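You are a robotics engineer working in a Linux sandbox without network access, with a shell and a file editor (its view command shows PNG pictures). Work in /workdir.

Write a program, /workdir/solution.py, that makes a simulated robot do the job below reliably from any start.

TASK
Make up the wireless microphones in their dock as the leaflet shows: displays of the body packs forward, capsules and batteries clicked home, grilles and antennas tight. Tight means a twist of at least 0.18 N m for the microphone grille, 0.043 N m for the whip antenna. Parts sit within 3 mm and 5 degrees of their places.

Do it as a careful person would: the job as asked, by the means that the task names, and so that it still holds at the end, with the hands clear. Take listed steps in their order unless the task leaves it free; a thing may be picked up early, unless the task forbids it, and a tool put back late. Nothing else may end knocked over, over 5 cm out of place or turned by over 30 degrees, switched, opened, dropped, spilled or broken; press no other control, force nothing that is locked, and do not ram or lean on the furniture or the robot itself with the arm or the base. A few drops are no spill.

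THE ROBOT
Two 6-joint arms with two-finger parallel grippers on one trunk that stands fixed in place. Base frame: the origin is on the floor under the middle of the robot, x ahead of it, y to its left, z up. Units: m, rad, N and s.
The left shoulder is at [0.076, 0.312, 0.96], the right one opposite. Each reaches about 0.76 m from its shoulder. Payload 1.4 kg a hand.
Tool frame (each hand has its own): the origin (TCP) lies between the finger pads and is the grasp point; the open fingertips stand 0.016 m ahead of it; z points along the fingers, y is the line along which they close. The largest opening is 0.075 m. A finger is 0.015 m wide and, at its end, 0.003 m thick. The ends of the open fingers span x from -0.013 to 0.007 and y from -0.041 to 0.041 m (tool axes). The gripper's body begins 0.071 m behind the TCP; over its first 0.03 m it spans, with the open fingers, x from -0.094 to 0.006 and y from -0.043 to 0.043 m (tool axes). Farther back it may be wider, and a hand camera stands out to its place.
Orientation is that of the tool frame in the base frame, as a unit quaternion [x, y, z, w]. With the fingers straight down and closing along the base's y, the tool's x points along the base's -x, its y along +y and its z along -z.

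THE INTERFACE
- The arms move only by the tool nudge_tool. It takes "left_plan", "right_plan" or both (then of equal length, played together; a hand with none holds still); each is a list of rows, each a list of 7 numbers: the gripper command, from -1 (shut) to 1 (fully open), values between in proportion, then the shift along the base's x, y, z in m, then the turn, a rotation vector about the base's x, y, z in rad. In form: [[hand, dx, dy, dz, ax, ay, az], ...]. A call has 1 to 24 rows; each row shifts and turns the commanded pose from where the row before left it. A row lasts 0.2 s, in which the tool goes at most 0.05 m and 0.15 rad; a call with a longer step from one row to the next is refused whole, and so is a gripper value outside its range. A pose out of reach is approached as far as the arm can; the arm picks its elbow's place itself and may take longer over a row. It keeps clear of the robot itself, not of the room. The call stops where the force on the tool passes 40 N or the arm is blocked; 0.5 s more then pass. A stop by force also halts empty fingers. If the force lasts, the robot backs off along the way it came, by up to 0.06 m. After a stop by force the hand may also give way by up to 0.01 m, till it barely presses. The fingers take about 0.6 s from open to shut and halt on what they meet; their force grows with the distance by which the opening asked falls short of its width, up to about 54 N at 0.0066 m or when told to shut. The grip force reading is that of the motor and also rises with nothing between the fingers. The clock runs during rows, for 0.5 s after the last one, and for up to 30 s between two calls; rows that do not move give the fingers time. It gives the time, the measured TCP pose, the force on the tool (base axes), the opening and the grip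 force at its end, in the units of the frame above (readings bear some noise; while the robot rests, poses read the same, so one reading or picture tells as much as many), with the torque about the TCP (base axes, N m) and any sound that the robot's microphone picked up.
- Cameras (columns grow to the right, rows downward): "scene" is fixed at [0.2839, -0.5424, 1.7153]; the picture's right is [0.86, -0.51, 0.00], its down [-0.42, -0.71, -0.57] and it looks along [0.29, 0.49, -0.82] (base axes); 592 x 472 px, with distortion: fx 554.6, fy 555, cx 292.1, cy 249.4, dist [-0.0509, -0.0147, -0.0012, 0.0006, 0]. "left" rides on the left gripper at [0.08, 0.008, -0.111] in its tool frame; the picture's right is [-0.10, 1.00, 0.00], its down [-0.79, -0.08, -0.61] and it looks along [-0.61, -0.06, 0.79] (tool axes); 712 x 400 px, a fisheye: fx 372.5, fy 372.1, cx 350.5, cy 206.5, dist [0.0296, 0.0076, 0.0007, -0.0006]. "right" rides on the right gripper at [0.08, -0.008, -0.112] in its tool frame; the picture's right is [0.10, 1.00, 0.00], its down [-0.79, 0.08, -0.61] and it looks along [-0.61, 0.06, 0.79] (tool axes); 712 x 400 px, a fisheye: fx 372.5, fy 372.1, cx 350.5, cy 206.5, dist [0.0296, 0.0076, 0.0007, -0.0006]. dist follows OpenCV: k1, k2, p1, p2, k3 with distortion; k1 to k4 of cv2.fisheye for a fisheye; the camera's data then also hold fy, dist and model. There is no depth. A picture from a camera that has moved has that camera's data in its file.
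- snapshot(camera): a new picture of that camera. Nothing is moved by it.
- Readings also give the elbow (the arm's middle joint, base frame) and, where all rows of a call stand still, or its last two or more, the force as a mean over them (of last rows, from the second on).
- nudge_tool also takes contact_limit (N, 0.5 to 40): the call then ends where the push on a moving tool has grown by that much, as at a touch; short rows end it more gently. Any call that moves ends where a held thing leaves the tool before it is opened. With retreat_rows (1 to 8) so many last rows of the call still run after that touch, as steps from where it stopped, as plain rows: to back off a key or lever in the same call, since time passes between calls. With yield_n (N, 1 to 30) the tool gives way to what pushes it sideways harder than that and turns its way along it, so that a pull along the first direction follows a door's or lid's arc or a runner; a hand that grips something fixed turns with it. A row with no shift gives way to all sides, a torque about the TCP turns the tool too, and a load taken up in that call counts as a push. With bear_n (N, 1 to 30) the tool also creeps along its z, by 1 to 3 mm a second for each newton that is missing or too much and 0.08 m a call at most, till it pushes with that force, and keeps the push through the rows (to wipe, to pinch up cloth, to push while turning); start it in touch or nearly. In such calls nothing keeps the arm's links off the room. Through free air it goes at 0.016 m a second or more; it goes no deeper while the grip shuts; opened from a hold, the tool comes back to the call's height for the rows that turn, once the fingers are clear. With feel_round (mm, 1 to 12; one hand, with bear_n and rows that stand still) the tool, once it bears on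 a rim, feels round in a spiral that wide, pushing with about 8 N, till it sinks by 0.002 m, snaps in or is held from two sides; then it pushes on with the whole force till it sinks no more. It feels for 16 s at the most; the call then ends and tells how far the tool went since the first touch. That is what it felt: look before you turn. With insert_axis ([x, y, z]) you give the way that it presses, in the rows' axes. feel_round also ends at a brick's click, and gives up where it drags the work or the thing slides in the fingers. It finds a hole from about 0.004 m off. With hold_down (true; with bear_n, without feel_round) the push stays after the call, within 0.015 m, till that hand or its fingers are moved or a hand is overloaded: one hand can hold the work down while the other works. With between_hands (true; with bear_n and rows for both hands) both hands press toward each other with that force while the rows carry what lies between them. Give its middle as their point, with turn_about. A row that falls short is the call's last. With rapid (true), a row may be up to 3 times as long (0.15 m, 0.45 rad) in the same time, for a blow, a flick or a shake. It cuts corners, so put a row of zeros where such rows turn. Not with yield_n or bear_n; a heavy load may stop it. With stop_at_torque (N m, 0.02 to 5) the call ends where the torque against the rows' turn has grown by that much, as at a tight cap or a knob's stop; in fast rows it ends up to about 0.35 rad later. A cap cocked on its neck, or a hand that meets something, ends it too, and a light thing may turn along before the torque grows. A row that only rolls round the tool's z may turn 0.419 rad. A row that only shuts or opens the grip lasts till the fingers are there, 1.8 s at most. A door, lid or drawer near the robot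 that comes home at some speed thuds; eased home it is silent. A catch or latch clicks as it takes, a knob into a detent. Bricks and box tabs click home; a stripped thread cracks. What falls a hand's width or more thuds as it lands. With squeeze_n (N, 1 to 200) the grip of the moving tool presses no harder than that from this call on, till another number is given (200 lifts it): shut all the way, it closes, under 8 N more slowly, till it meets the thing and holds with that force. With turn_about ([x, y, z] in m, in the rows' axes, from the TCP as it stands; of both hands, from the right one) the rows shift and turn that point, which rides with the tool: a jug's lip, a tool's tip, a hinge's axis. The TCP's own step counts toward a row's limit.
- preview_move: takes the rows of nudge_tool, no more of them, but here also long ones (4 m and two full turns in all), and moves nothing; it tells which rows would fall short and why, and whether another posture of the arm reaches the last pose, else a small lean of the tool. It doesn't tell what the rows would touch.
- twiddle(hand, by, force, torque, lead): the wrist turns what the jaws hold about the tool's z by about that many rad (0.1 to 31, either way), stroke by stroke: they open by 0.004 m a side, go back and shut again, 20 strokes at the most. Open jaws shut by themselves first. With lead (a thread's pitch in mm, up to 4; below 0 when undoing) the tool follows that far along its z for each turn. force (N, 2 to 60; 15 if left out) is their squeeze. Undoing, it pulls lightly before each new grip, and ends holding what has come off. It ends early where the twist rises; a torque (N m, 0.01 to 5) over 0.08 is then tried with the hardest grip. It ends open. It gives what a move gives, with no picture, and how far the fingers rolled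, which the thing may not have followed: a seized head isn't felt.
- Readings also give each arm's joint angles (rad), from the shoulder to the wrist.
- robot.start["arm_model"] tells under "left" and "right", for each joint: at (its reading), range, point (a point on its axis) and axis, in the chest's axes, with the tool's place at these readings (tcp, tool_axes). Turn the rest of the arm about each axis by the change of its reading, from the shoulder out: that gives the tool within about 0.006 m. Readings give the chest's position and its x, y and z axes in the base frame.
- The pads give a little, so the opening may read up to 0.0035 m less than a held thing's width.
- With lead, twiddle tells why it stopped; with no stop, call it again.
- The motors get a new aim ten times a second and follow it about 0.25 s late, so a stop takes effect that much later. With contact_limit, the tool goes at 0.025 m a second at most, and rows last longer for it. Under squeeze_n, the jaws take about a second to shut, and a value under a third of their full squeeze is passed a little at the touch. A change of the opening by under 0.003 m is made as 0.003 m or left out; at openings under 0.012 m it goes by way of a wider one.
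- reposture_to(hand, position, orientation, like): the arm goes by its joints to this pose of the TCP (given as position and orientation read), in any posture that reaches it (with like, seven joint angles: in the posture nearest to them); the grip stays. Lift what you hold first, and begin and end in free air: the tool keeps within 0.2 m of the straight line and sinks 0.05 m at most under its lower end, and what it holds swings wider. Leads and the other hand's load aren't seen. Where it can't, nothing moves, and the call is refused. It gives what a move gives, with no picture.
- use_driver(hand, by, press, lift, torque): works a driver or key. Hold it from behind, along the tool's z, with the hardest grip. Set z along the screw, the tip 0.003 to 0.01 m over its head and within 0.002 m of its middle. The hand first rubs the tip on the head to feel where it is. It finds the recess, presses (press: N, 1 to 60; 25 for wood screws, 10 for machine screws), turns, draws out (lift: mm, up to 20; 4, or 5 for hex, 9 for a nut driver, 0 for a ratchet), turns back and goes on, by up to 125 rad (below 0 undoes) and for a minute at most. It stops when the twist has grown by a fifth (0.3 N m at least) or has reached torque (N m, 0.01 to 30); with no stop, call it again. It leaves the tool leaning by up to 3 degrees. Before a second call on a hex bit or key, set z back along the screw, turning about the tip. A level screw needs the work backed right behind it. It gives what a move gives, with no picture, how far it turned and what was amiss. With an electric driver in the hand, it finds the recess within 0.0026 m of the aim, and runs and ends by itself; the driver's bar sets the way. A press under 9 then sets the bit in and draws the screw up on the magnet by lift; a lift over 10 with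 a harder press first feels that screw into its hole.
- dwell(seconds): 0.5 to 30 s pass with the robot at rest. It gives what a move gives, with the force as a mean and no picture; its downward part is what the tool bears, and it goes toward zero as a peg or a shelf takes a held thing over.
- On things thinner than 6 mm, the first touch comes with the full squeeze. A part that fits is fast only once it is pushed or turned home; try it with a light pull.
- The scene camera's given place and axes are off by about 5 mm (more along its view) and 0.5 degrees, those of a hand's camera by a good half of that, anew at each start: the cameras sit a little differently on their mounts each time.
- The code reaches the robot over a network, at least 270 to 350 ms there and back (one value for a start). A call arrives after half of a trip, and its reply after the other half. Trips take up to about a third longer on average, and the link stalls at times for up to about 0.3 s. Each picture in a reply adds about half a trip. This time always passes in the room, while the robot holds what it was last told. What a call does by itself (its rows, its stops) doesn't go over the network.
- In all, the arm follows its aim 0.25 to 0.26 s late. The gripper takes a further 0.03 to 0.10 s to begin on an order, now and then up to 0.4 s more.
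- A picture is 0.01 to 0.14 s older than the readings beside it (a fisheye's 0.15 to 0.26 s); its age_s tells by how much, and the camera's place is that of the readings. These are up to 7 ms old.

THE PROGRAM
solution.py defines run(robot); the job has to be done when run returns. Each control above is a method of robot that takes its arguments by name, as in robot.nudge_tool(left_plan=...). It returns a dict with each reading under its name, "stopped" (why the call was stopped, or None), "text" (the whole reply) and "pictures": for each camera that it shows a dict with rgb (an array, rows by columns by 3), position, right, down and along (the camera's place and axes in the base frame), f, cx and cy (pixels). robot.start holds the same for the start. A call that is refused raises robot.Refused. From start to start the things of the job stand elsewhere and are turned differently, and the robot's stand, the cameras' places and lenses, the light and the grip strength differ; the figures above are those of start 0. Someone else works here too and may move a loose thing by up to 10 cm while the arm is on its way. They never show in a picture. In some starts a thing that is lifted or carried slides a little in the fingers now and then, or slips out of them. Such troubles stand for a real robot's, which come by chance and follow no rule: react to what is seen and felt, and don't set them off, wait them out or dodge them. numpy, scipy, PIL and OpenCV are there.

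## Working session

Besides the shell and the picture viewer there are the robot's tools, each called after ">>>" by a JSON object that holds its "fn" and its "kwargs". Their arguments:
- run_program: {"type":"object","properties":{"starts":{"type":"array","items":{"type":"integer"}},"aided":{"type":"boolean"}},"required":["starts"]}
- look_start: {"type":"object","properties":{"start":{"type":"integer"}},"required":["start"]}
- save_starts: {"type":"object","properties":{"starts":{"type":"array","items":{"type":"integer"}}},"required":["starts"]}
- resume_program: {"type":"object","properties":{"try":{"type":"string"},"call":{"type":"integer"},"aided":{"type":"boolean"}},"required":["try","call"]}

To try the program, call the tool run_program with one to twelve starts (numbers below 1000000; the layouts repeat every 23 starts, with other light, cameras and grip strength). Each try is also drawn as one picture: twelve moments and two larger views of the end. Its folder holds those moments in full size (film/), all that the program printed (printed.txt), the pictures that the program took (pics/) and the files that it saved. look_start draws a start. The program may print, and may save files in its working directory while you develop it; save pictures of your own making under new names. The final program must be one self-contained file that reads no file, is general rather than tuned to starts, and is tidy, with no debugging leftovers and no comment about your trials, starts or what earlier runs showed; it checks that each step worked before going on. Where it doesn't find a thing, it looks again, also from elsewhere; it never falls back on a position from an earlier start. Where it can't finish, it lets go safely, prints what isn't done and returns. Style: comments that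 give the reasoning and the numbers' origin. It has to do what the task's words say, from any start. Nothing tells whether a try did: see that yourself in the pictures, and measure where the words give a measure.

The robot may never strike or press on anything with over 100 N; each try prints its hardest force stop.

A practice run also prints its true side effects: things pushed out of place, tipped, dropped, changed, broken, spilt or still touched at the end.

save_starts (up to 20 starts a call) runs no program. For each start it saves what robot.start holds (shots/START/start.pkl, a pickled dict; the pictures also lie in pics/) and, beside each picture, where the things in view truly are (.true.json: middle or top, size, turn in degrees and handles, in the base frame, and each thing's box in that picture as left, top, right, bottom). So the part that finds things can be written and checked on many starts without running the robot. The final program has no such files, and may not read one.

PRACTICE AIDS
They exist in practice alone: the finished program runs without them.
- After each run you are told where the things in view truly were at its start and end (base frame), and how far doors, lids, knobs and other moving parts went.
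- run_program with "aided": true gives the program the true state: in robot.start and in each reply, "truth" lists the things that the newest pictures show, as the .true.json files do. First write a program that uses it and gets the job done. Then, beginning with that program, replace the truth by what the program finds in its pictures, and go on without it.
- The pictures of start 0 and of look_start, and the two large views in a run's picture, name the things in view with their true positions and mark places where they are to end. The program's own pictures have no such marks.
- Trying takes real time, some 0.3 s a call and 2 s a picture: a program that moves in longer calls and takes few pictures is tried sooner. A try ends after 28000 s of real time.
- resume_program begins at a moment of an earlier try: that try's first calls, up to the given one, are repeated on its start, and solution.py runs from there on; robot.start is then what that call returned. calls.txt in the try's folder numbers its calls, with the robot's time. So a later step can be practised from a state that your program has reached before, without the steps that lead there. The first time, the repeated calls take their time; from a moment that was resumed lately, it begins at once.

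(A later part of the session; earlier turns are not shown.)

```bash
cd /workdir && cat src/a_geometry.py src/b_shapes.py
```

```text
import numpy as np
import cv2
from scipy.spatial import ConvexHull
from scipy.spatial.transform import Rotation

# ----------------------------------------------------------------------------
# Poses: 4 x 4 matrices, or stacks of them
# ----------------------------------------------------------------------------
MM = 0.001
DEG = np.pi / 180
UP = np.array([0.0, 0.0, 1.0])


def shift(*xyz):
    p = np.asarray(xyz[0], float) if len(xyz) == 1 else np.stack(np.broadcast_arrays(*xyz), -1)
    T = np.zeros(p.shape[:-1] + (4, 4)) + np.eye(4)
    T[..., :3, 3] = p
    return T


def turn(axis, angle):
    angle = np.asarray(angle, float)
    i, j = (axis + 1) % 3, (axis + 2) % 3
    T = np.zeros(angle.shape + (4, 4)) + np.eye(4)
    T[..., i, i] = T[..., j, j] = np.cos(angle)
    T[..., j, i] = np.sin(angle)
    T[..., i, j] = -np.sin(angle)
    return T


def rot_x(angle):
    return turn(0, angle)


def rot_y(angle):
    return turn(1, angle)


def rot_z(angle):
    return turn(2, angle)


def pose(R, p):
    T = shift(p)
    T[..., :3, :3] = R
    return T


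def inverse(T):
    R = np.swapaxes(T[..., :3, :3], -1, -2)
    return pose(R, -(R @ T[..., :3, 3:])[..., 0])


def place(T, points):
    return np.asarray(points, float) @ np.swapaxes(T[..., :3, :3], -1, -2) + (
        T[..., None, :3, 3] if T.ndim > 2 else T[:3, 3])


def unit(v):
    v = np.asarray(v, float)
    return v / (np.linalg.norm(v, axis=-1, keepdims=True) + 1e-12)


def small_move(d):
    """The pose of a shift d[:3] and a rotation vector d[3:]."""
    return pose(Rotation.from_rotvec(d[3:]).as_matrix(), d[:3])


def gap(A, B):
    """Shift and rotation vector, in base axes, that lead from pose B to pose A."""
    return np.r_[A[:3, 3] - B[:3, 3], Rotation.from_matrix(A[:3, :3] @ B[:3, :3].T).as_rotvec()]


def moved(T, d):
    """T after a shift and a turn about its own origin, both in base axes."""
    return pose(Rotation.from_rotvec(d[3:]).as_matrix() @ T[:3, :3], T[:3, 3] + d[:3])


def wrap(angle):
    return (angle + np.pi) % (2 * np.pi) - np.pi


def angle_between(a, b):
    return np.arccos(np.clip(np.sum(unit(a) * unit(b), -1), -1, 1))


# ----------------------------------------------------------------------------
# The arm. The numbers are those of robot.start["arm_model"]: a turntable,
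# three parallel joints (shoulder, elbow, pitch), a sideways joint and a roll.
# ----------------------------------------------------------------------------
BASE = {'left': np.array([0.06, 0.3, 0.96]), 'right': np.array([0.06, -0.3, 0.96])}
SHOULDER_OUT, UPPER_ARM, FOREARM, WRIST_LINK = 0.02, 0.264, 0.2522, 0.0738
ELBOW_BEND = 0.2402
TCP_FROM_WRIST = np.array([0.044, 0.0, 0.1665])
JOINT_LOW = np.array([-2.5, -1.536, ELBOW_BEND, -1.536, -1.536, -2.059])
JOINT_HIGH = np.array([2.5, 2.059, 3.054, 1.536, 1.536, 2.059])
DOWN = np.diag([-1.0, 1.0, -1.0, 1.0])


def joints_for(side, T):
    """Joint angles for tool poses. Out of reach, the elbow reads below its range."""
    R = T[..., :3, :3]
    w = T[..., :3, 3] - R @ TCP_FROM_WRIST - BASE[side]
    heading = np.arctan2(w[..., 1], w[..., 0])
    R = rot_z(-heading)[..., :3, :3] @ R
    sideways = np.arcsin(np.clip(R[..., 1, 2], -1, 1))
    pitch = np.arctan2(R[..., 0, 2], R[..., 2, 2]) % (2 * np.pi)
    roll = np.arctan2(R[..., 1, 0], R[..., 1, 1])
    r = np.hypot(w[..., 0], w[..., 1]) - SHOULDER_OUT - WRIST_LINK * np.sin(pitch)
    z = w[..., 2] - WRIST_LINK * np.cos(pitch)
    cos = (r * r + z * z - UPPER_ARM ** 2 - FOREARM ** 2) / (2 * UPPER_ARM * FOREARM)
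    bend = np.arccos(np.clip(cos, -1, 1))
    shoulder = np.arctan2(r, z) - np.arctan2(FOREARM * np.sin(bend), UPPER_ARM + FOREARM * np.cos(bend))
    elbow = bend + ELBOW_BEND - np.maximum(cos - 1, 0)
    return np.stack([heading, shoulder, elbow, pitch - shoulder - elbow, sideways, roll], -1)


def arm_frames(side, q):
    """Frames at the shoulder, elbow, pitch joint, wrist centre and TCP."""
    q = np.moveaxis(np.asarray(q, float), -1, 0)
    shoulder = shift(BASE[side]) @ rot_z(q[0]) @ shift(SHOULDER_OUT, 0, 0) @ rot_y(q[1])
    elbow = shoulder @ shift(0, 0, UPPER_ARM) @ rot_y(q[2] - ELBOW_BEND)
    pitch = elbow @ shift(0, 0, FOREARM) @ rot_y(q[3] + ELBOW_BEND)
    wrist = pitch @ shift(0, 0, WRIST_LINK) @ rot_x(-q[4])
    return shoulder, elbow, pitch, wrist, wrist @ rot_z(q[5]) @ shift(TCP_FROM_WRIST)


def tool_at(side, q):
    return arm_frames(side, q)[-1]


def jacobian(side, q):
    """Shift and turn of the tool, in base axes, for each joint."""
    shoulder, elbow, pitch, wrist, tool = arm_frames(side, q)
    axes = np.array([UP, shoulder[:3, 1], elbow[:3, 1], pitch[:3, 1], -wrist[:3, 0], wrist[:3, 2]])
    points = np.array([BASE[side]] + [f[:3, 3] for f in (shoulder, elbow, pitch, wrist, wrist)])
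    return np.vstack([np.cross(axes, tool[:3, 3] - points).T, axes.T])


def joint_room(q):
    """How far the nearest joint is from the end of its range."""
    return np.minimum(q - JOINT_LOW, JOINT_HIGH - q).min(-1)


def leaning(heading, tilt):
    """The tool with level jaws, tilted from straight down toward that heading."""
    return rot_z(heading) @ rot_y(-np.asarray(tilt)) @ DOWN


# ----------------------------------------------------------------------------
# Shapes: convex solids, given in mm, that serve both to predict what a camera
# sees and to keep the hands clear of things
# ----------------------------------------------------------------------------
class Solid:
    """A convex solid. `trust` weighs its edges in a fit; a `flat` one is only a print on another."""

    def __init__(self, corners, colour, rounding=(0, 0), trust=1.0, flat=False):
        corners = np.asarray(corners, float) * MM
        hull = ConvexHull(corners)
        face, planes = np.full(len(hull.equations), -1), []
        for i, plane in enumerate(hull.equations):
            if face[i] < 0:
                face[(hull.equations[:, :3] @ plane[:3] > 1 - 1e-7) & (face < 0)] = len(planes)
                planes.append(plane)
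        planes = np.array(planes)
        self.normals, self.offsets = planes[:, :3], -planes[:, 3]
        edges = np.array([(*np.delete(hull.simplices[i], k), face[i], face[j])
                          for i in range(len(face)) for k, j in enumerate(hull.neighbors[i])
                          if face[i] < face[j]])
        self.ends, self.faces = corners[edges[:, :2]], edges[:, 2:]
        self.sharp = np.prod(self.normals[self.faces], 1).sum(1) < 0.5
        self.triangles = corners[hull.simplices]
        self.centre = (corners.max(0) + corners.min(0)) / 2
        self.half = corners.max(0) - self.centre
        self.radius = np.linalg.norm(corners - self.centre, axis=1).max()
        self.rounding = np.array(rounding) * MM
        self.colour, self.trust, self.flat = np.array(colour, float), trust, flat

    def hits(self, origin, rays):
        """Which rays meet the solid, how far off, and on which face."""
        to_centre = self.centre - origin
        along = rays @ to_centre
        near = np.nonzero((to_centre @ to_centre - along ** 2 < self.radius ** 2) & (along > -self.radius))[0]
        slope = rays[near] @ self.normals.T
        slope[np.abs(slope) < 1e-12] = 1e-12
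        reach = (self.offsets - self.normals @ origin) / slope
        entry = np.where(slope < 0, reach, -np.inf)
        face = entry.argmax(1)
        first = entry[np.arange(len(near)), face]
        met = (first > 0) & (first < np.where(slope > 0, reach, np.inf).min(1))
        return near[met], first[met], face[met]

    def outline(self, eye):
        a, b = (self.normals @ eye > self.offsets)[self.faces].T
        return self.ends[(a != b) | (a & b & self.sharp & (not self.flat))]

    def distance(self, points):
        """Signed distance to the solid's bounding box, rounded in plan and all over."""
        in_plan, all_over = self.rounding
        d = np.abs(points - self.centre) - self.half + all_over
        x, y = d[..., 0] + in_plan, d[..., 1] + in_plan
        r = np.hypot(np.maximum(x, 0), np.maximum(y, 0)) + np.minimum(np.maximum(x, y), 0) - in_plan
        z = d[..., 2]
        return np.hypot(np.maximum(r, 0), np.maximum(z, 0)) + np.minimum(np.maximum(r, z), 0) - all_over


def loop(half_x, half_y, corner, z, at=(0, 0), steps=6):
    a = (np.arange(4 * steps) + 0.5) * np.pi / (2 * steps)
    r = corner / np.sqrt(np.cos(np.pi / (4 * steps)))  # the polygon straddles the true arc
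    return np.c_[at[0] + np.sign(np.cos(a)) * (half_x - corner) + r * np.cos(a),
                 at[1] + np.sign(np.sin(a)) * (half_y - corner) + r * np.sin(a), np.full(4 * steps, z)]


def lathe(profile, colour, at=(0, 0), **options):
    options.setdefault('rounding', (max(r for r, _ in profile), 0))
    return Solid(np.vstack([loop(r, r, r, z, at) for r, z in profile]), colour, **options)


def tube(radius, z0, z1, colour, **options):
    return lathe([(radius, z0), (radius, z1)], colour, **options)


def ball(radius, centre_z, from_z, colour):
    rise = np.linspace(np.arcsin((from_z - centre_z) / radius), np.pi / 2 - 0.1, 11)
    profile = list(zip(radius * np.cos(rise), centre_z + radius * np.sin(rise)))
    return lathe(profile, colour, rounding=(0.3 * radius * 1, 0.7 * radius))


def block(half_x, half_y, corner, z0, z1, colour, **options):
    corners = [loop(half_x, half_y, corner, z, steps=3) for z in (z0, z1)]
    return Solid(np.vstack(corners), colour, (corner, 0), **options)


def brick(xs, ys, zs, colour, **options):
    return Solid([(x, y, z) for x in xs for y in ys for z in zs], colour, **options)


def spot(radius, z, colour, **options):
    return tube(radius, z - 0.05, z + 0.05, colour, flat=True, **options)


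def patch(xs, ys, z, colour, **options):
    return brick(xs, ys, (z - 0.05, z + 0.05), colour, flat=True, **options)


def skin(solids, spacing):
    """Points spread over the solids; `spacing` gives their distance at each place."""
    rng = np.random.default_rng(0)
    triangles = np.vstack([s.triangles for s in solids if not s.flat])
    area = np.linalg.norm(np.cross(triangles[:, 1] - triangles[:, 0], triangles[:, 2] - triangles[:, 0]), axis=1)
    picked = triangles[rng.choice(len(area), 3000, p=area / area.sum())]
    edges = np.vstack([s.ends[s.sharp] for s in solids if not s.flat])
    along = np.linspace(0.1, 0.9, 9)[:, None, None]
    pool = np.vstack([triangles.reshape(-1, 3), (edges[:, 0] * along + edges[:, 1] * (1 - along)).reshape(-1, 3),
                      np.einsum('nk,nkd->nd', rng.dirichlet(np.ones(3), len(picked)), picked)])
    points = []
    while len(pool):
        points.append(pool[0])
        pool = pool[np.linalg.norm(pool - pool[0], axis=1) > spacing(pool[0])]
    return np.array(points)


class Shape:
    def __init__(self, name, solids):
        self.name, self.solids = name, solids
        low = np.min([s.centre - s.half for s in solids], 0)
        high = np.max([s.centre + s.half for s in solids], 0)
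        self.centre, self.size = (low + high) / 2, high - low
        self.radius = max(np.linalg.norm(s.centre - self.centre) + s.radius for s in solids)
        self.skin = skin(solids, lambda p: max(6 * MM, self.radius / 8))

    def distance(self, points):
        return np.min([s.distance(points) for s in self.solids if not s.flat], 0)


# Sizes and colours are measured from close pictures of the parts. Each part's frame has its origin in
# the middle of its foot and z up its length, as it stands when assembled.
TABLE_Z = 0.742
TABLE_COLOUR = np.array([105.0, 155.0, 120.0])
GOLD, HOLE = (175, 135, 35), (30, 30, 32)
SOCKETS, POCKETS, DOCK_TOP = ((-122, 8), (-46, 8)), ((30, 8), (112, 8)), 46

# The label strip lies along the dock's -y side; its coloured squares tell the channels apart.
DOCK = Shape('dock', [block(162, 50, 12, 0, DOCK_TOP, (165, 170, 182)),
                      patch((-152, 152), (-45, -21), DOCK_TOP, (58, 58, 64))]
             + [spot(17, DOCK_TOP, HOLE, at=at, trust=0.5) for at in SOCKETS]
             + [patch((x - 33.5, x + 33.5), (-6, 23), DOCK_TOP, HOLE, trust=0.5) for x, _ in POCKETS]
             + [patch((x + 8.5, x + 21.5), (-40.5, -25.5), DOCK_TOP + 0.1, colour)
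                for x, colour in ((-122, (215, 65, 60)), (-46, (65, 115, 220)), (112, (210, 195, 165)))])
HOLDER = Shape('holder', [block(84, 28, 4, 0, 16, (225, 223, 220))]
               + [patch((x - 8, x + 8), (-19, 19), 16, (130, 130, 125), trust=0.5) for x in (18, 62)])
HANDLE = Shape('handle', [lathe([(15, 0), (17, 137)], (55, 55, 62)), tube(13, 137, 155, (150, 155, 160)),
                          tube(4, 155, 163, GOLD)])
RED_RING = Shape('red ring', [tube(17.5, 0, 12, (200, 45, 35)), spot(13.5, 12, (90, 70, 55), trust=0.5)])
BLUE_RING = Shape('blue ring', [tube(17.5, 0, 12, (45, 100, 210)), spot(13.5, 12, (45, 80, 110), trust=0.5)])
CAPSULE = Shape('capsule', [tube(10, 0, 7, (45, 45, 48)), tube(10, 7, 26, GOLD)])
GRILLE = Shape('grille', [ball(23, 33, 15, (50, 50, 56)), tube(16, 0, 16, (85, 115, 95), trust=0.3)])
ANTENNA = Shape('antenna', [lathe([(6.4, 0), (6.4, 30), (2.1, 39)], (15, 15, 15)), tube(2, 39, 84, (15, 15, 15))])
BATTERY = Shape('battery', [block(18, 7, 2, 0, 49, (225, 222, 218)), block(18, 7, 2, 49, 63, (240, 85, 45))])


def body_pack(name, colour):
    """The display is on the -y face and the belt clip on the +y face."""
    return Shape(name, [block(32, 12, 3, 0, 82, colour), tube(3, 82, 89, GOLD, at=(22, 0)),
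                        patch((-27, 10), (-7, 7), 82, (20, 18, 15)),
                        brick((-22, 22), (-12.1, -12), (57, 73), (125, 150, 115), flat=True),
                        brick((-11, 11), (12, 16), (6, 70), (105, 115, 110), trust=0.5)])


BLACK_PACK, BEIGE_PACK = body_pack('black pack', (42, 42, 42)), body_pack('beige pack', (205, 170, 120))

# The gripper, in the tool frame. A finger's y counts from its pad.
HAND_COLOUR = (38, 38, 38)


def finger(sign):
    def section(z, back, inner, outer):
        return [(x, sign * y, z) for x in (6.5, back) for y in (inner, outer)]
    tip, kink = section(16.5, -3.5, 0, 2.5), section(-8, -22.5, 1, 8)
    root = section(-49, -54, 4.4, 25) + section(-60, -62, 4.8, 25)
    return Shape('finger', [Solid(tip + kink, HAND_COLOUR), Solid(kink + root, HAND_COLOUR, trust=0),
                            brick((-94, 5 if sign > 0 else -45), (-sign * 5, sign * 25), (-72, -60), HAND_COLOUR, trust=0)])


FINGERS = [finger(-1), finger(1)]
PALM = Shape('palm', [brick((-94, 6), (-45, 45), (-101, -72), HAND_COLOUR, trust=0)])
FINGER_SKINS = [skin(f.solids, lambda p: 4 * MM + 0.14 * np.linalg.norm(p)) for f in FINGERS]
PALM_SKIN = skin(PALM.solids, lambda p: 18 * MM)
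```

```bash
cd /workdir && cat src/c_vision.py src/d_arm.py
```

```text
# ----------------------------------------------------------------------------
# Cameras
# ----------------------------------------------------------------------------
def camera_pose(picture):
    u, _, vt = np.linalg.svd(np.column_stack([picture['right'], picture['down'], picture['along']]))
    return pose(u @ vt, picture['position'])


class View:
    """A picture with its lens and the pose from which it was taken."""

    def __init__(self, picture, T):
        self.T, self.rgb = T, picture['rgb']
        self.focal = np.array([picture['f'], picture['fy']])
        self.middle = np.array([picture['cx'], picture['cy']])
        self.dist, self.fisheye = np.asarray(picture['dist'], float), picture['model'] == 'fisheye'
        self.size = np.array(self.rgb.shape[1::-1])
        self.smooth = cv2.GaussianBlur(self.rgb.astype(np.float32), (0, 0), 0.7)

    @property
    def eye(self):
        return self.T[:3, 3]

    def stretch(self, angle):
        k, a2 = self.dist, np.minimum(angle ** 2, 2.5)
        return 1 + a2 * (k[0] + a2 * (k[1] + a2 * (k[2] + a2 * k[3])))

    def project(self, points):
        c = (np.asarray(points, float) - self.eye) @ self.T[:3, :3]
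        if self.fisheye:
            r = np.hypot(c[..., 0], c[..., 1]) + 1e-12
            angle = np.arctan2(r, c[..., 2])
            return c[..., :2] * (angle * self.stretch(angle) / r)[..., None] * self.focal + self.middle
        k1, k2, p1, p2, k3 = self.dist
        a, b = np.moveaxis(c[..., :2] / np.maximum(c[..., 2:], 1e-3), -1, 0)
        r2 = np.minimum(a * a + b * b, 1.0)
        k = 1 + r2 * (k1 + r2 * (k2 + r2 * k3))
        return np.stack([a * k + 2 * p1 * a * b + p2 * (r2 + 2 * a * a),
                         b * k + p1 * (r2 + 2 * b * b) + 2 * p2 * a * b], -1) * self.focal + self.middle

    def rays(self, pixels):
        xy = (np.asarray(pixels, float).reshape(-1, 2) - self.middle) / self.focal
        if self.fisheye:
            bent = angle = np.linalg.norm(xy, axis=1) + 1e-12
            for _ in range(5):
                angle = bent / self.stretch(angle)
            c = np.c_[xy * (np.sin(angle) / bent)[:, None], np.cos(angle)]
        else:
            xy = cv2.undistortPoints(xy[:, None], np.eye(3), self.dist)[:, 0]
            c = unit(np.c_[xy, np.ones(len(xy))])
        return c @ self.T[:3, :3].T

    def on_level(self, pixels, z):
        rays = self.rays(pixels)
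        return self.eye + rays * ((z - self.eye[2]) / np.minimum(rays[:, 2], -1e-3))[:, None]

    def shows(self, pixels, border=4):
        return ((pixels > border) & (pixels < self.size - 1 - border)).all(-1)

    def colours(self, pixels):
        """Colours at a 2-d array of pixel positions."""
        return cv2.remap(self.smooth, pixels.astype(np.float32), None, cv2.INTER_LINEAR,
                         borderMode=cv2.BORDER_REPLICATE)


def render(view, bodies, pixels):
    """Depth, colour and owner at these pixels for a list of (shape, pose). An unknown colour is nan."""
    rays, eye = view.rays(pixels), view.eye
    depth, owner = np.full(len(rays), np.inf), np.full(len(rays), -1)
    on_table = rays[:, 2] * 1.0 < TABLE_Z - eye[2]
    colour = np.where(on_table[:, None], TABLE_COLOUR, np.nan)
    for index, (shape, T) in enumerate(bodies):
        R = T[:3, :3]
        to_centre = R @ shape.centre + T[:3, 3] - eye
        along = rays @ to_centre
        near = np.nonzero((to_centre @ to_centre - along ** 2 < shape.radius ** 2) & (along > -shape.radius))[0]
        if not len(near):
            continue
        local_eye, local_rays = (eye - T[:3, 3]) @ R, rays[near] @ R
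        for solid in shape.solids:
            met, reach, face = solid.hits(local_eye, local_rays)
            front = reach < depth[near[met]]
            met = near[met[front]]
            depth[met], owner[met] = reach[front], index
            # The light comes from above, so upright faces are darker than level ones.
            colour[met] = solid.colour * (0.66 + 0.34 * solid.normals[face[front]] @ R[2])[:, None]
    return depth, colour, owner


class Edges:
    """Points on the visible edges of some of the bodies, with the change of colour expected across each."""

    def __init__(self, view, bodies, wanted, spacing):
        ends, owner, trust = [np.zeros((0, 2, 3))], [], []
        for index in wanted:
            shape, T = bodies[index]
            eye = (view.eye - T[:3, 3]) @ T[:3, :3]
            for solid in shape.solids:
                if solid.trust:
                    ends.append(place(T, solid.outline(eye)))
                    owner += [index] * len(ends[-1])
                    trust += [solid.trust] * len(ends[-1])
        ends, owner, trust = np.vstack(ends), np.array(owner, int), np.array(trust)
        length = np.linalg.norm(np.diff(view.project(ends), axis=1)[:, 0], axis=1) / spacing
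        count = np.clip(np.floor(length + np.arange(len(length)) * 0.618 % 1), 0, 80).astype(int)
        edge = np.repeat(np.arange(len(count)), count)
        part = (np.arange(len(edge)) - np.repeat(np.cumsum(count) - count, count) + 0.5) / count[edge]
        points = ends[edge, 0] + (ends[edge, 1] - ends[edge, 0]) * part[:, None]
        inside = view.shows(view.project(points))
        points, edge = points[inside], edge[inside]
        pixels, owner = view.project(points), owner[edge]
        along = unit(view.project(points + 1e-4 * unit(ends[edge, 1] - ends[edge, 0])) - pixels)
        normals = np.c_[-along[:, 1], along[:, 0]]
        beside = pixels + np.array([1.2, -1.2, 3, -3])[:, None, None] * normals
        depth, colour, seen = (a.reshape(4, len(points), *a.shape[1:]) for a in render(view, bodies, beside))
        own = np.linalg.norm(points - view.eye, axis=1)
        hidden = ((depth < own - 2 * MM) & (seen != owner)).any(0) | (depth[:2].max(0) < own - 3 * MM)
        change = colour[0] - colour[1]
        unknown = np.isnan(change[:, 0])
        change = np.nan_to_num(change)
        contrast = np.linalg.norm(change, axis=1)
        keep = ~hidden & ((contrast > 22) | unknown) & (seen[:2] == owner).any(0)
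        self.weight = (trust[edge] * np.where(unknown, 0.4, np.minimum(contrast / 70, 1)))[keep]
        self.owner, self.normals, self.change = owner[keep], normals[keep], unit(change)[keep]
        self.local = points[keep]
        for index in np.unique(self.owner):
            self.local[self.owner == index] = place(inverse(bodies[index][1]), self.local[self.owner == index])

    def points(self, bodies):
        T = np.array([T for _, T in bodies])[self.owner]
        return np.einsum('nij,nj->ni', T[:, :3, :3], self.local) + T[:, :3, 3]

    def rates(self, view, points):
        """Pixels that each edge moves across itself for a twist (shift at the origin, turn) of its body."""
        step = view.project(points + 1e-5 * np.eye(3)[:, None]) - view.project(points)
        slope = np.einsum('knd,nd->nk', step, self.normals) / 1e-5
        return np.c_[slope, np.cross(points, slope)]

    def search(self, view, pixels, reach):
        """The three best steps of the expected colour across each edge: offsets in pixels, and strengths up to 1."""
        at = np.arange(-np.ceil(reach.max()) - 1.5, np.ceil(reach.max()) + 1.6, 0.5)
        profile = view.colours(pixels[:, None] + at[:, None] * self.normals[:, None])
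        slope = profile[:, 2:] - profile[:, :-2]
        size = np.linalg.norm(slope, axis=2)
        agreeing = np.maximum(np.einsum('nsk,nk->ns', slope, self.change), 0) ** 2 / (size + 1e-6)
        score = np.where(self.change.any(1)[:, None], agreeing, size)
        a, b, c = score[:, :-2], score[:, 1:-1], score[:, 2:]
        peak = (b > a) & (b >= c) & (b > 4) & (np.abs(at[2:-2]) <= reach[:, None])
        offset = at[2:-2] + peak * 0.25 * (a - c) / np.minimum(a - 2 * b + c, -1e-6)
        best = np.argsort(-b * peak, axis=1)[:, :3]
        return np.take_along_axis(offset, best, 1), np.minimum(np.take_along_axis(b * peak, best, 1) / 25, 1)


# ----------------------------------------------------------------------------
# The estimate: one Kalman filter over a tree of frames. Its states are the
# errors of both arms and cameras and the pose of each thing in its parent, so
# a picture of a part in the hand and of its seat sharpens their difference.
# ----------------------------------------------------------------------------
def adjoint(R, origin):
    """Twist (shift at the base's origin, turn) for a shift and turn in axes R about a point."""
    A = np.zeros((6, 6))
    A[:3, :3] = A[3:, 3:] = R
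    A[:3, 3:] = np.cross(origin, R.T).T
    return A


class Estimate:
    def __init__(self):
        self.x, self.cov = np.zeros(0), np.zeros((0, 0))

    def add(self, spread, mean=0.0):
        slot = slice(len(self.x), len(self.x) + len(spread))
        self.x, self.cov = np.pad(self.x, (0, len(spread))), np.pad(self.cov, (0, len(spread)))
        self.reset(slot, spread, mean)
        return slot

    def reset(self, slot, spread, mean=0.0):
        self.cov[slot], self.cov[:, slot], self.x[slot] = 0, 0, mean
        self.loosen(slot, spread)

    def loosen(self, slot, spread):
        self.cov[slot, slot] += np.diag(np.square(spread)) if np.ndim(spread) == 1 else spread @ spread.T

    def fade(self, slot, keep, spread):
        """Let a passing error die away and a new one of that spread take its place."""
        self.x[slot] *= keep
        self.cov[slot] *= keep
        self.cov[:, slot] *= keep
        self.loosen(slot, np.asarray(spread) * np.sqrt(1 - keep ** 2))


def spread_of(shift_mm, turn_deg):
    return np.r_[np.broadcast_to(shift_mm, 3) * MM, np.broadcast_to(turn_deg, 3) * DEG]


class Frame:
    """A pose in a parent frame (None: the room). Its error is counted in the parent's axes."""

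    def __init__(self, estimate, parent, local, spread, shape=None):
        self.estimate, self.shape = estimate, shape
        self.slot = estimate.add(spread)
        self.put(parent, local, spread)

    def put(self, parent, local, spread, pivot=None):
        self.parent, self.origin = parent, local
        self.estimate.reset(self.slot, np.zeros(6))
        self.loosen(spread, pivot)

    def hang_on(self, parent, spread):
        """Change the parent and stay in place."""
        self.put(parent, inverse(parent.T) @ self.T if parent else self.T, spread)

    def loosen(self, spread, pivot=None):
        """Add doubt. Its turns go about `pivot` (in the parent's frame), else about the shape's middle."""
        if pivot is None:
            pivot = place(self.local, self.shape.centre if self.shape else np.zeros(3))
        self.estimate.loosen(self.slot, adjoint(np.eye(3), pivot - self.local[:3, 3]) * spread)

    @property
    def local(self):
        return moved(self.origin, self.estimate.x[self.slot])

    @property
    def T(self):
        return self.parent.T @ self.local if self.parent else self.local

    def rates(self):
        """The frame's twist for each state of the estimate."""
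        above = self.parent.T if self.parent else np.eye(4)
        A = self.parent.rates() if self.parent else np.zeros((6, len(self.estimate.x)))
        A[:, self.slot] = adjoint(above[:3, :3], (above @ self.local)[:3, 3])
        return A


def fit_edges(view, camera, frames, screens, slack):
    """Move the estimate till the frames' edges lie on the picture's.

    `screens` are further (shape, pose) that only hide things. `slack` is the spread of what a single
    picture may get wrong about a body, since shading and shapes are never modelled exactly. Gives the
    new covariance and, for each frame, the length of edge in view and the share of it that was found.
    """
    estimate, count = camera.estimate, len(frames)
    start, cov, own = estimate.x.copy(), estimate.cov, np.zeros((count, 6))

    def posed():
        view.T = camera.T
        return [(f.shape, moved(f.T, own[i])) for i, f in enumerate(frames)] + screens

    bodies = posed()
    seeing = camera.rates()
    A = np.vstack([f.rates() - seeing for f in frames])
    about = np.array([adjoint(np.eye(3), T[:3, 3]) for _, T in bodies[:count]])
    prior = A @ cov @ A.T
    blocks = [slice(6 * i, 6 * i + 6) for i in range(count)]
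    for i, b in enumerate(blocks):
        middle = adjoint(np.eye(3), place(bodies[i][1], frames[i].shape.centre))
        prior[b, b] += middle @ np.diag(slack ** 2) @ middle.T
    twist, reach, edges, travel = np.zeros(6 * count), None, None, np.inf
    for final in (False,) * 6 + (True,):
        if travel > 1.5:
            edges, travel = Edges(view, bodies, range(count), 3.0), 0.0
        if not len(edges.owner):
            estimate.x = start
            return cov, np.zeros(count), np.zeros(count)
        points = edges.points(bodies)
        J, pixels = edges.rates(view, points), view.project(points)
        mine = [edges.owner == i for i in range(count)]
        if reach is None:
            doubt = [np.sqrt(np.max(np.sum(J[m] @ prior[b, b] * J[m], 1), initial=0)) for m, b in zip(mine, blocks)]
            reach = np.clip(3 * np.array(doubt), 3.0, 36.0)
        offset, strength = edges.search(view, pixels, reach[edges.owner])
        offset += np.sum(J * twist.reshape(-1, 6)[edges.owner], 1)[:, None]
        before = twist
        # Each edge is drawn softly to its candidates; the softness shrinks as the pose settles.
        for softness in np.geomspace(0.6, 0.2, 6):
            scale = np.maximum(softness * reach, 0.6)[edges.owner, None]
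            miss = offset - np.sum(J * twist.reshape(-1, 6)[edges.owner], 1)[:, None]
            share = strength * np.exp(-0.5 * (miss / scale) ** 2)
            share *= edges.weight[:, None] / (share.sum(1, keepdims=True) + 0.1) / (2 * scale) ** 2
            H, pull = np.zeros_like(prior), np.zeros(len(twist))
            for m, b in zip(mine, blocks):
                H[b, b], pull[b] = J[m].T @ (J[m] * share[m].sum(1)[:, None]), J[m].T @ (share * offset)[m].sum(1)
            gain = np.linalg.inv(np.eye(len(twist)) + H @ prior)
            twist = prior @ gain @ pull
        estimate.x = start + cov @ A.T @ gain @ pull
        own = np.linalg.solve(about, (twist - A @ (estimate.x - start)).reshape(-1, 6, 1))[..., 0]
        bodies = posed()
        step = np.abs(np.sum(J * (twist - before).reshape(-1, 6)[edges.owner], 1)).max()
        travel += step
        if final or (reach.max() <= 3.0 and step < 0.5):
            break
        reach = np.maximum(reach * 0.55, 3.0)
    found = ((np.abs(miss) < 1.2) & (strength > 0.2)).any(1)
    length = np.array([edges.weight[m].sum() for m in mine])
    agreed = np.array([edges.weight[m & found].sum() for m in mine]) / np.maximum(length, 1e-9)
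    lever = A @ cov
    cov = cov - lever.T @ gain @ H @ lever
    return (cov + cov.T) / 2, length, agreed


# ----------------------------------------------------------------------------
# An arm: where it truly is, and how to bring it to a true pose
# ----------------------------------------------------------------------------
WIDEST = 0.075
# Friction leaves each joint short of its command by this much (rad), against its last motion; the
# shoulder's share grows with the load on it. Measured by moving each joint to and fro.
FRICTION_LAG = np.array([3.5, 6.0, 5.0, 5.5, 4.0, 4.5]) * MM
SHOULDER_LAG_PER_M = 0.018
STIFFNESS = np.array([80.0, 80.0, 80.0, 12.0, 12.0, 12.0])  # N m / rad
HAND_MASS_AT = np.array([-0.04, 0.0, -0.11])
PLAY = spread_of(0.5, 0.1)  # what the arm's error model leaves unexplained


class Stopped(Exception):
    """A move ended early."""


def levers(side, q):
    """The torque on each joint per newton of the hand's weight."""
    shoulder, elbow, pitch, wrist, tool = arm_frames(side, q)
    mass = tool[..., :3, :3] @ HAND_MASS_AT + tool[..., :3, 3]
    joints = ((shoulder, 1, 1), (elbow, 1, 1), (pitch, 1, 1), (wrist, 0, -1), (wrist, 2, 1))
    torques = [sign * np.sum(f[..., :3, axis] * np.cross(UP, mass - f[..., :3, 3]), -1) for f, axis, sign in joints]
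    return np.stack([0 * torques[0]] + torques, -1)


class Arm:
    """Also a frame of the estimate: the tool as it truly lies.

    The readings come from the motors. Against pictures, the true tool follows from them to about half a
    millimetre with a shifted and tilted base, an offset and some backlash in each joint, and a sag
    that grows with the torque on it. The means and spreads below are those found so; the filter
    learns the rest from each picture.
    """

    def __init__(self, robot, side, estimate):
        self.robot, self.side, self.estimate = robot, side, estimate
        self.base = Frame(estimate, None, shift(BASE[side]) @ rot_y(-0.015), spread_of((10, 6, 5), (0.3, 0.4, 0.4)))
        self.offset = estimate.add(np.array([10, 10, 10, 45, 40, 35]) * MM)
        self.backlash = estimate.add(np.full(6, 0.6 * MM), np.array([-2.1, -0.4, 0, 0, -1.0, -0.8]) * MM)
        self.sag = estimate.add(np.array([0, 8, 15, 25, 30, 5]) * MM, np.array([0, 23, 0, 60, 105, 0]) * MM)
        self.tip = estimate.add(spread_of(1.0, 0.2))
        self.play = estimate.add(PLAY)
        self.lean, self.bias = np.zeros(6), np.zeros(6)
        self.grip, self.load, self.q = 1.0, None, None
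        self.take(robot.start)
        self.home, self.aim, self.goal = self.q, self.read, self.q
        self.mount = inverse(self.read) @ camera_pose(robot.start['pictures'][side])
        self.camera = Frame(estimate, self, self.mount, spread_of(2.5, 0.35))

    def take(self, reply):
        """Note the readings of a reply."""
        side = self.side
        angles, mirror = reply[side + '_joint angles'], 1 if side == 'left' else -1
        self.angles = np.array([-mirror * angles[0], angles[1], angles[3], angles[4],
                                mirror * (angles[5] - np.pi / 2), -mirror * angles[6]])
        self.width = reply[side + '_width']
        self.force = np.array(reply[side + '_contact_force'])
        self.torque = np.array(reply[side + '_wrist_torque'])
        self.set_read(pose(Rotation.from_quat(reply[side + '_orientation']).as_matrix(), reply[side + '_position']))

    def set_read(self, read):
        """Joint angles from both kinds of reading: the pose alone fixes a stretched elbow poorly."""
        J = jacobian(self.side, self.angles)
        weight = np.array([1 / 0.1] * 3 + [1 / 0.5] * 3) ** 2
        miss = gap(read, tool_at(self.side, self.angles))
        q = self.angles + np.linalg.solve(J.T @ (J * weight[:, None]) + np.eye(6) / 2.0 ** 2, J.T @ (weight * miss))
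        if self.q is not None:
            self.estimate.fade(self.play, np.exp(-np.linalg.norm(q - self.q) / 0.4), PLAY)
        self.read, self.q = read, q

    def bend(self, q):
        x = self.estimate.x
        return x[self.offset] + x[self.backlash] * self.lean + x[self.sag] * levers(self.side, q)

    def ends(self):
        x = self.estimate.x
        return self.base.T @ shift(-BASE[self.side]), small_move(x[self.tip] + x[self.play])

    def tool(self, q):
        """The true tool pose at these joint readings."""
        base, tip = self.ends()
        return base @ tool_at(self.side, q + self.bend(q)) @ tip

    def joints(self, T):
        """The joint readings at which the tool truly has this pose."""
        base, tip = self.ends()
        q = joints_for(self.side, inverse(base) @ T @ inverse(tip))
        stretched = q[..., 2] < ELBOW_BEND
        q = q - self.bend(q)
        q[..., 2] -= stretched
        return q

    @property
    def T(self):
        return self.tool(self.q)

    def rates(self):
        T = self.T
        J = adjoint(np.eye(3), T[:3, 3]) @ jacobian(self.side, self.q)
        A = self.base.rates()
        A[:, self.offset], A[:, self.backlash], A[:, self.sag] = J, J * self.lean, J * levers(self.side, self.q)
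        A[:, self.tip] = A[:, self.play] = adjoint(T[:3, :3], T[:3, 3])
        return A

    def friction(self, q):
        return FRICTION_LAG + np.eye(6)[1] * SHOULDER_LAG_PER_M * abs(levers(self.side, q)[1])

    def rows(self, path, speed=1.0, push=None):
        """Rows that lead the joints along a path, each commanded ahead by its friction lag.

        `push` is (force, point) or one such for each waypoint: the joints are commanded so far beyond
        the path that their springs add up to just that force there, without a sideways share.
        """
        rows, at, turned_at, wrench = [], self.q, self.q.copy(), np.zeros(6)
        threshold = np.array([1.0, 2.0, 3.0, 3.0, 2.0, 3.0]) * MM
        pushes = push if isinstance(push, list) else [push] * len(path)
        for q, push in zip(path, pushes):
            step = gap(tool_at(self.side, q), tool_at(self.side, at))
            count = max(np.linalg.norm(step[:3]) / 0.04, np.linalg.norm(step[3:]) / 0.12, np.abs(q - at).max() / 0.12)
            for k in np.linspace(0, 1, int(count / speed) + 2)[1:]:
                now = at + k * (q - at)
                flip = (np.abs(now - turned_at) > threshold) & (np.sign(now - turned_at) != self.lean)
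                self.lean = np.where(flip, np.sign(now - turned_at), self.lean)
                turned_at = np.where((now - turned_at) * self.lean > 0, now, turned_at)
                command = now + self.bias + self.lean * self.friction(now)
                if push is not None:
                    lever = push[1] - self.tool(now)[:3, 3]
                    wrench = jacobian(self.side, now).T @ np.r_[push[0], np.cross(lever, push[0])]
                    command = command + wrench / STIFFNESS
                target = tool_at(self.side, np.clip(command, JOINT_LOW + 0.004, JOINT_HIGH - 0.004))
                step = gap(target, self.aim)
                parts = int(max(np.linalg.norm(step[:3]) / 0.049, np.linalg.norm(step[3:]) / 0.149)) + 1
                rows += [[self.grip, *(step / parts)]] * parts
                self.aim = target
            at = q
        self.goal = at
        return rows

    def play_rows(self, rows, **options):
        sounds = ''
        for first in range(0, len(rows), 24):
            reply = self.robot.nudge_tool(**{self.side + '_plan': rows[first:first + 24]}, **options)
            self.take(reply)
            sounds += reply['text']
            if reply['stopped']:
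                # The robot has dropped the command; it now aims at about where the tool is.
                self.aim, self.goal, self.lean = self.read, self.q, np.zeros(6)
                raise Stopped(reply['stopped'])
        return sounds

    def follow(self, path, speed=1.0, push=None, free=True, rest=0):
        """Go along a path of joint readings. After a move in free air, learn from where it ended."""
        said = self.play_rows(self.rows(path, speed, push) + [[self.grip] + [0.0] * 6] * rest)
        if free and push is None:
            self.bias = self.bias + 0.6 * (self.goal - self.q)
        return said

    def line(self, T, start=None):
        """Joint readings along a straight line of the tool to a true pose."""
        start = self.tool(self.goal) if start is None else start
        step = gap(T, start)
        count = int(max(np.linalg.norm(step[:3]) / 0.012, np.linalg.norm(step[3:]) / 0.06)) + 1
        return self.joints(np.array([moved(start, step * k / count) for k in range(1, count + 1)]))

    def settle(self, T, across, upright, point=(0, 0, 0), tries=4):
        """Correct till a point of the tool is this near to where the pose T puts it."""
        for _ in range(tries):
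            miss = place(T, point) - place(self.T, point)
            if np.hypot(*miss[:2]) < across and abs(miss[2]) < upright and np.abs(gap(T, self.T)[3:]).max() < DEG:
                return True
            self.follow([self.joints(T)])
        return False

    def open_to(self, width):
        self.grip = float(np.clip(2 * width / WIDEST - 1, -1, 1))
        self.play_rows([[self.grip] + [0.0] * 6])

    def shut(self, squeeze):
        self.grip = -1.0
        self.play_rows([[self.grip] + [0.0] * 6] * 3, squeeze_n=squeeze)

    def bodies(self):
        """The hand as the cameras see it."""
        T = self.T
        return [(PALM, T)] + [(shape, T @ shift(0, sign * self.width / 2, 0)) for shape, sign in zip(FINGERS, (-1, 1))]

    def balls(self, q):
        """Centres and radii of balls that enclose the camera, its strut, the gripper's motor and the links."""
        base, tip = self.ends()
        shoulder, elbow, pitch, wrist, tool = (base @ f for f in arm_frames(self.side, q + self.bend(q)))
        camera = self.mount[:3, 3]
        on_tool = [camera - 0.006 * self.mount[:3, 2]] + [(x, camera[1], -0.112) for x in (0.02, 0.04, 0.06)]
        on_tool += [(-0.044, 0, z) for z in (-0.11, -0.14)]
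        centres = [place(tool @ tip, on_tool), place(wrist, [(0, 0, 0)]), place(pitch, [(0, 0, 0), (0, 0, 0.037)]),
                   place(elbow, [(0, 0, z) for z in np.linspace(0, FOREARM, 7)[:-1]]),
                   place(shoulder, [(0, 0, z) for z in np.linspace(0, UPPER_ARM, 5)[:-1]])]
        radii = [0.02] + [0.012] * 3 + [0.036] * 2 + [0.045] * 3 + [0.06] * 10
        return np.concatenate(centres, -2), np.array(radii)
```

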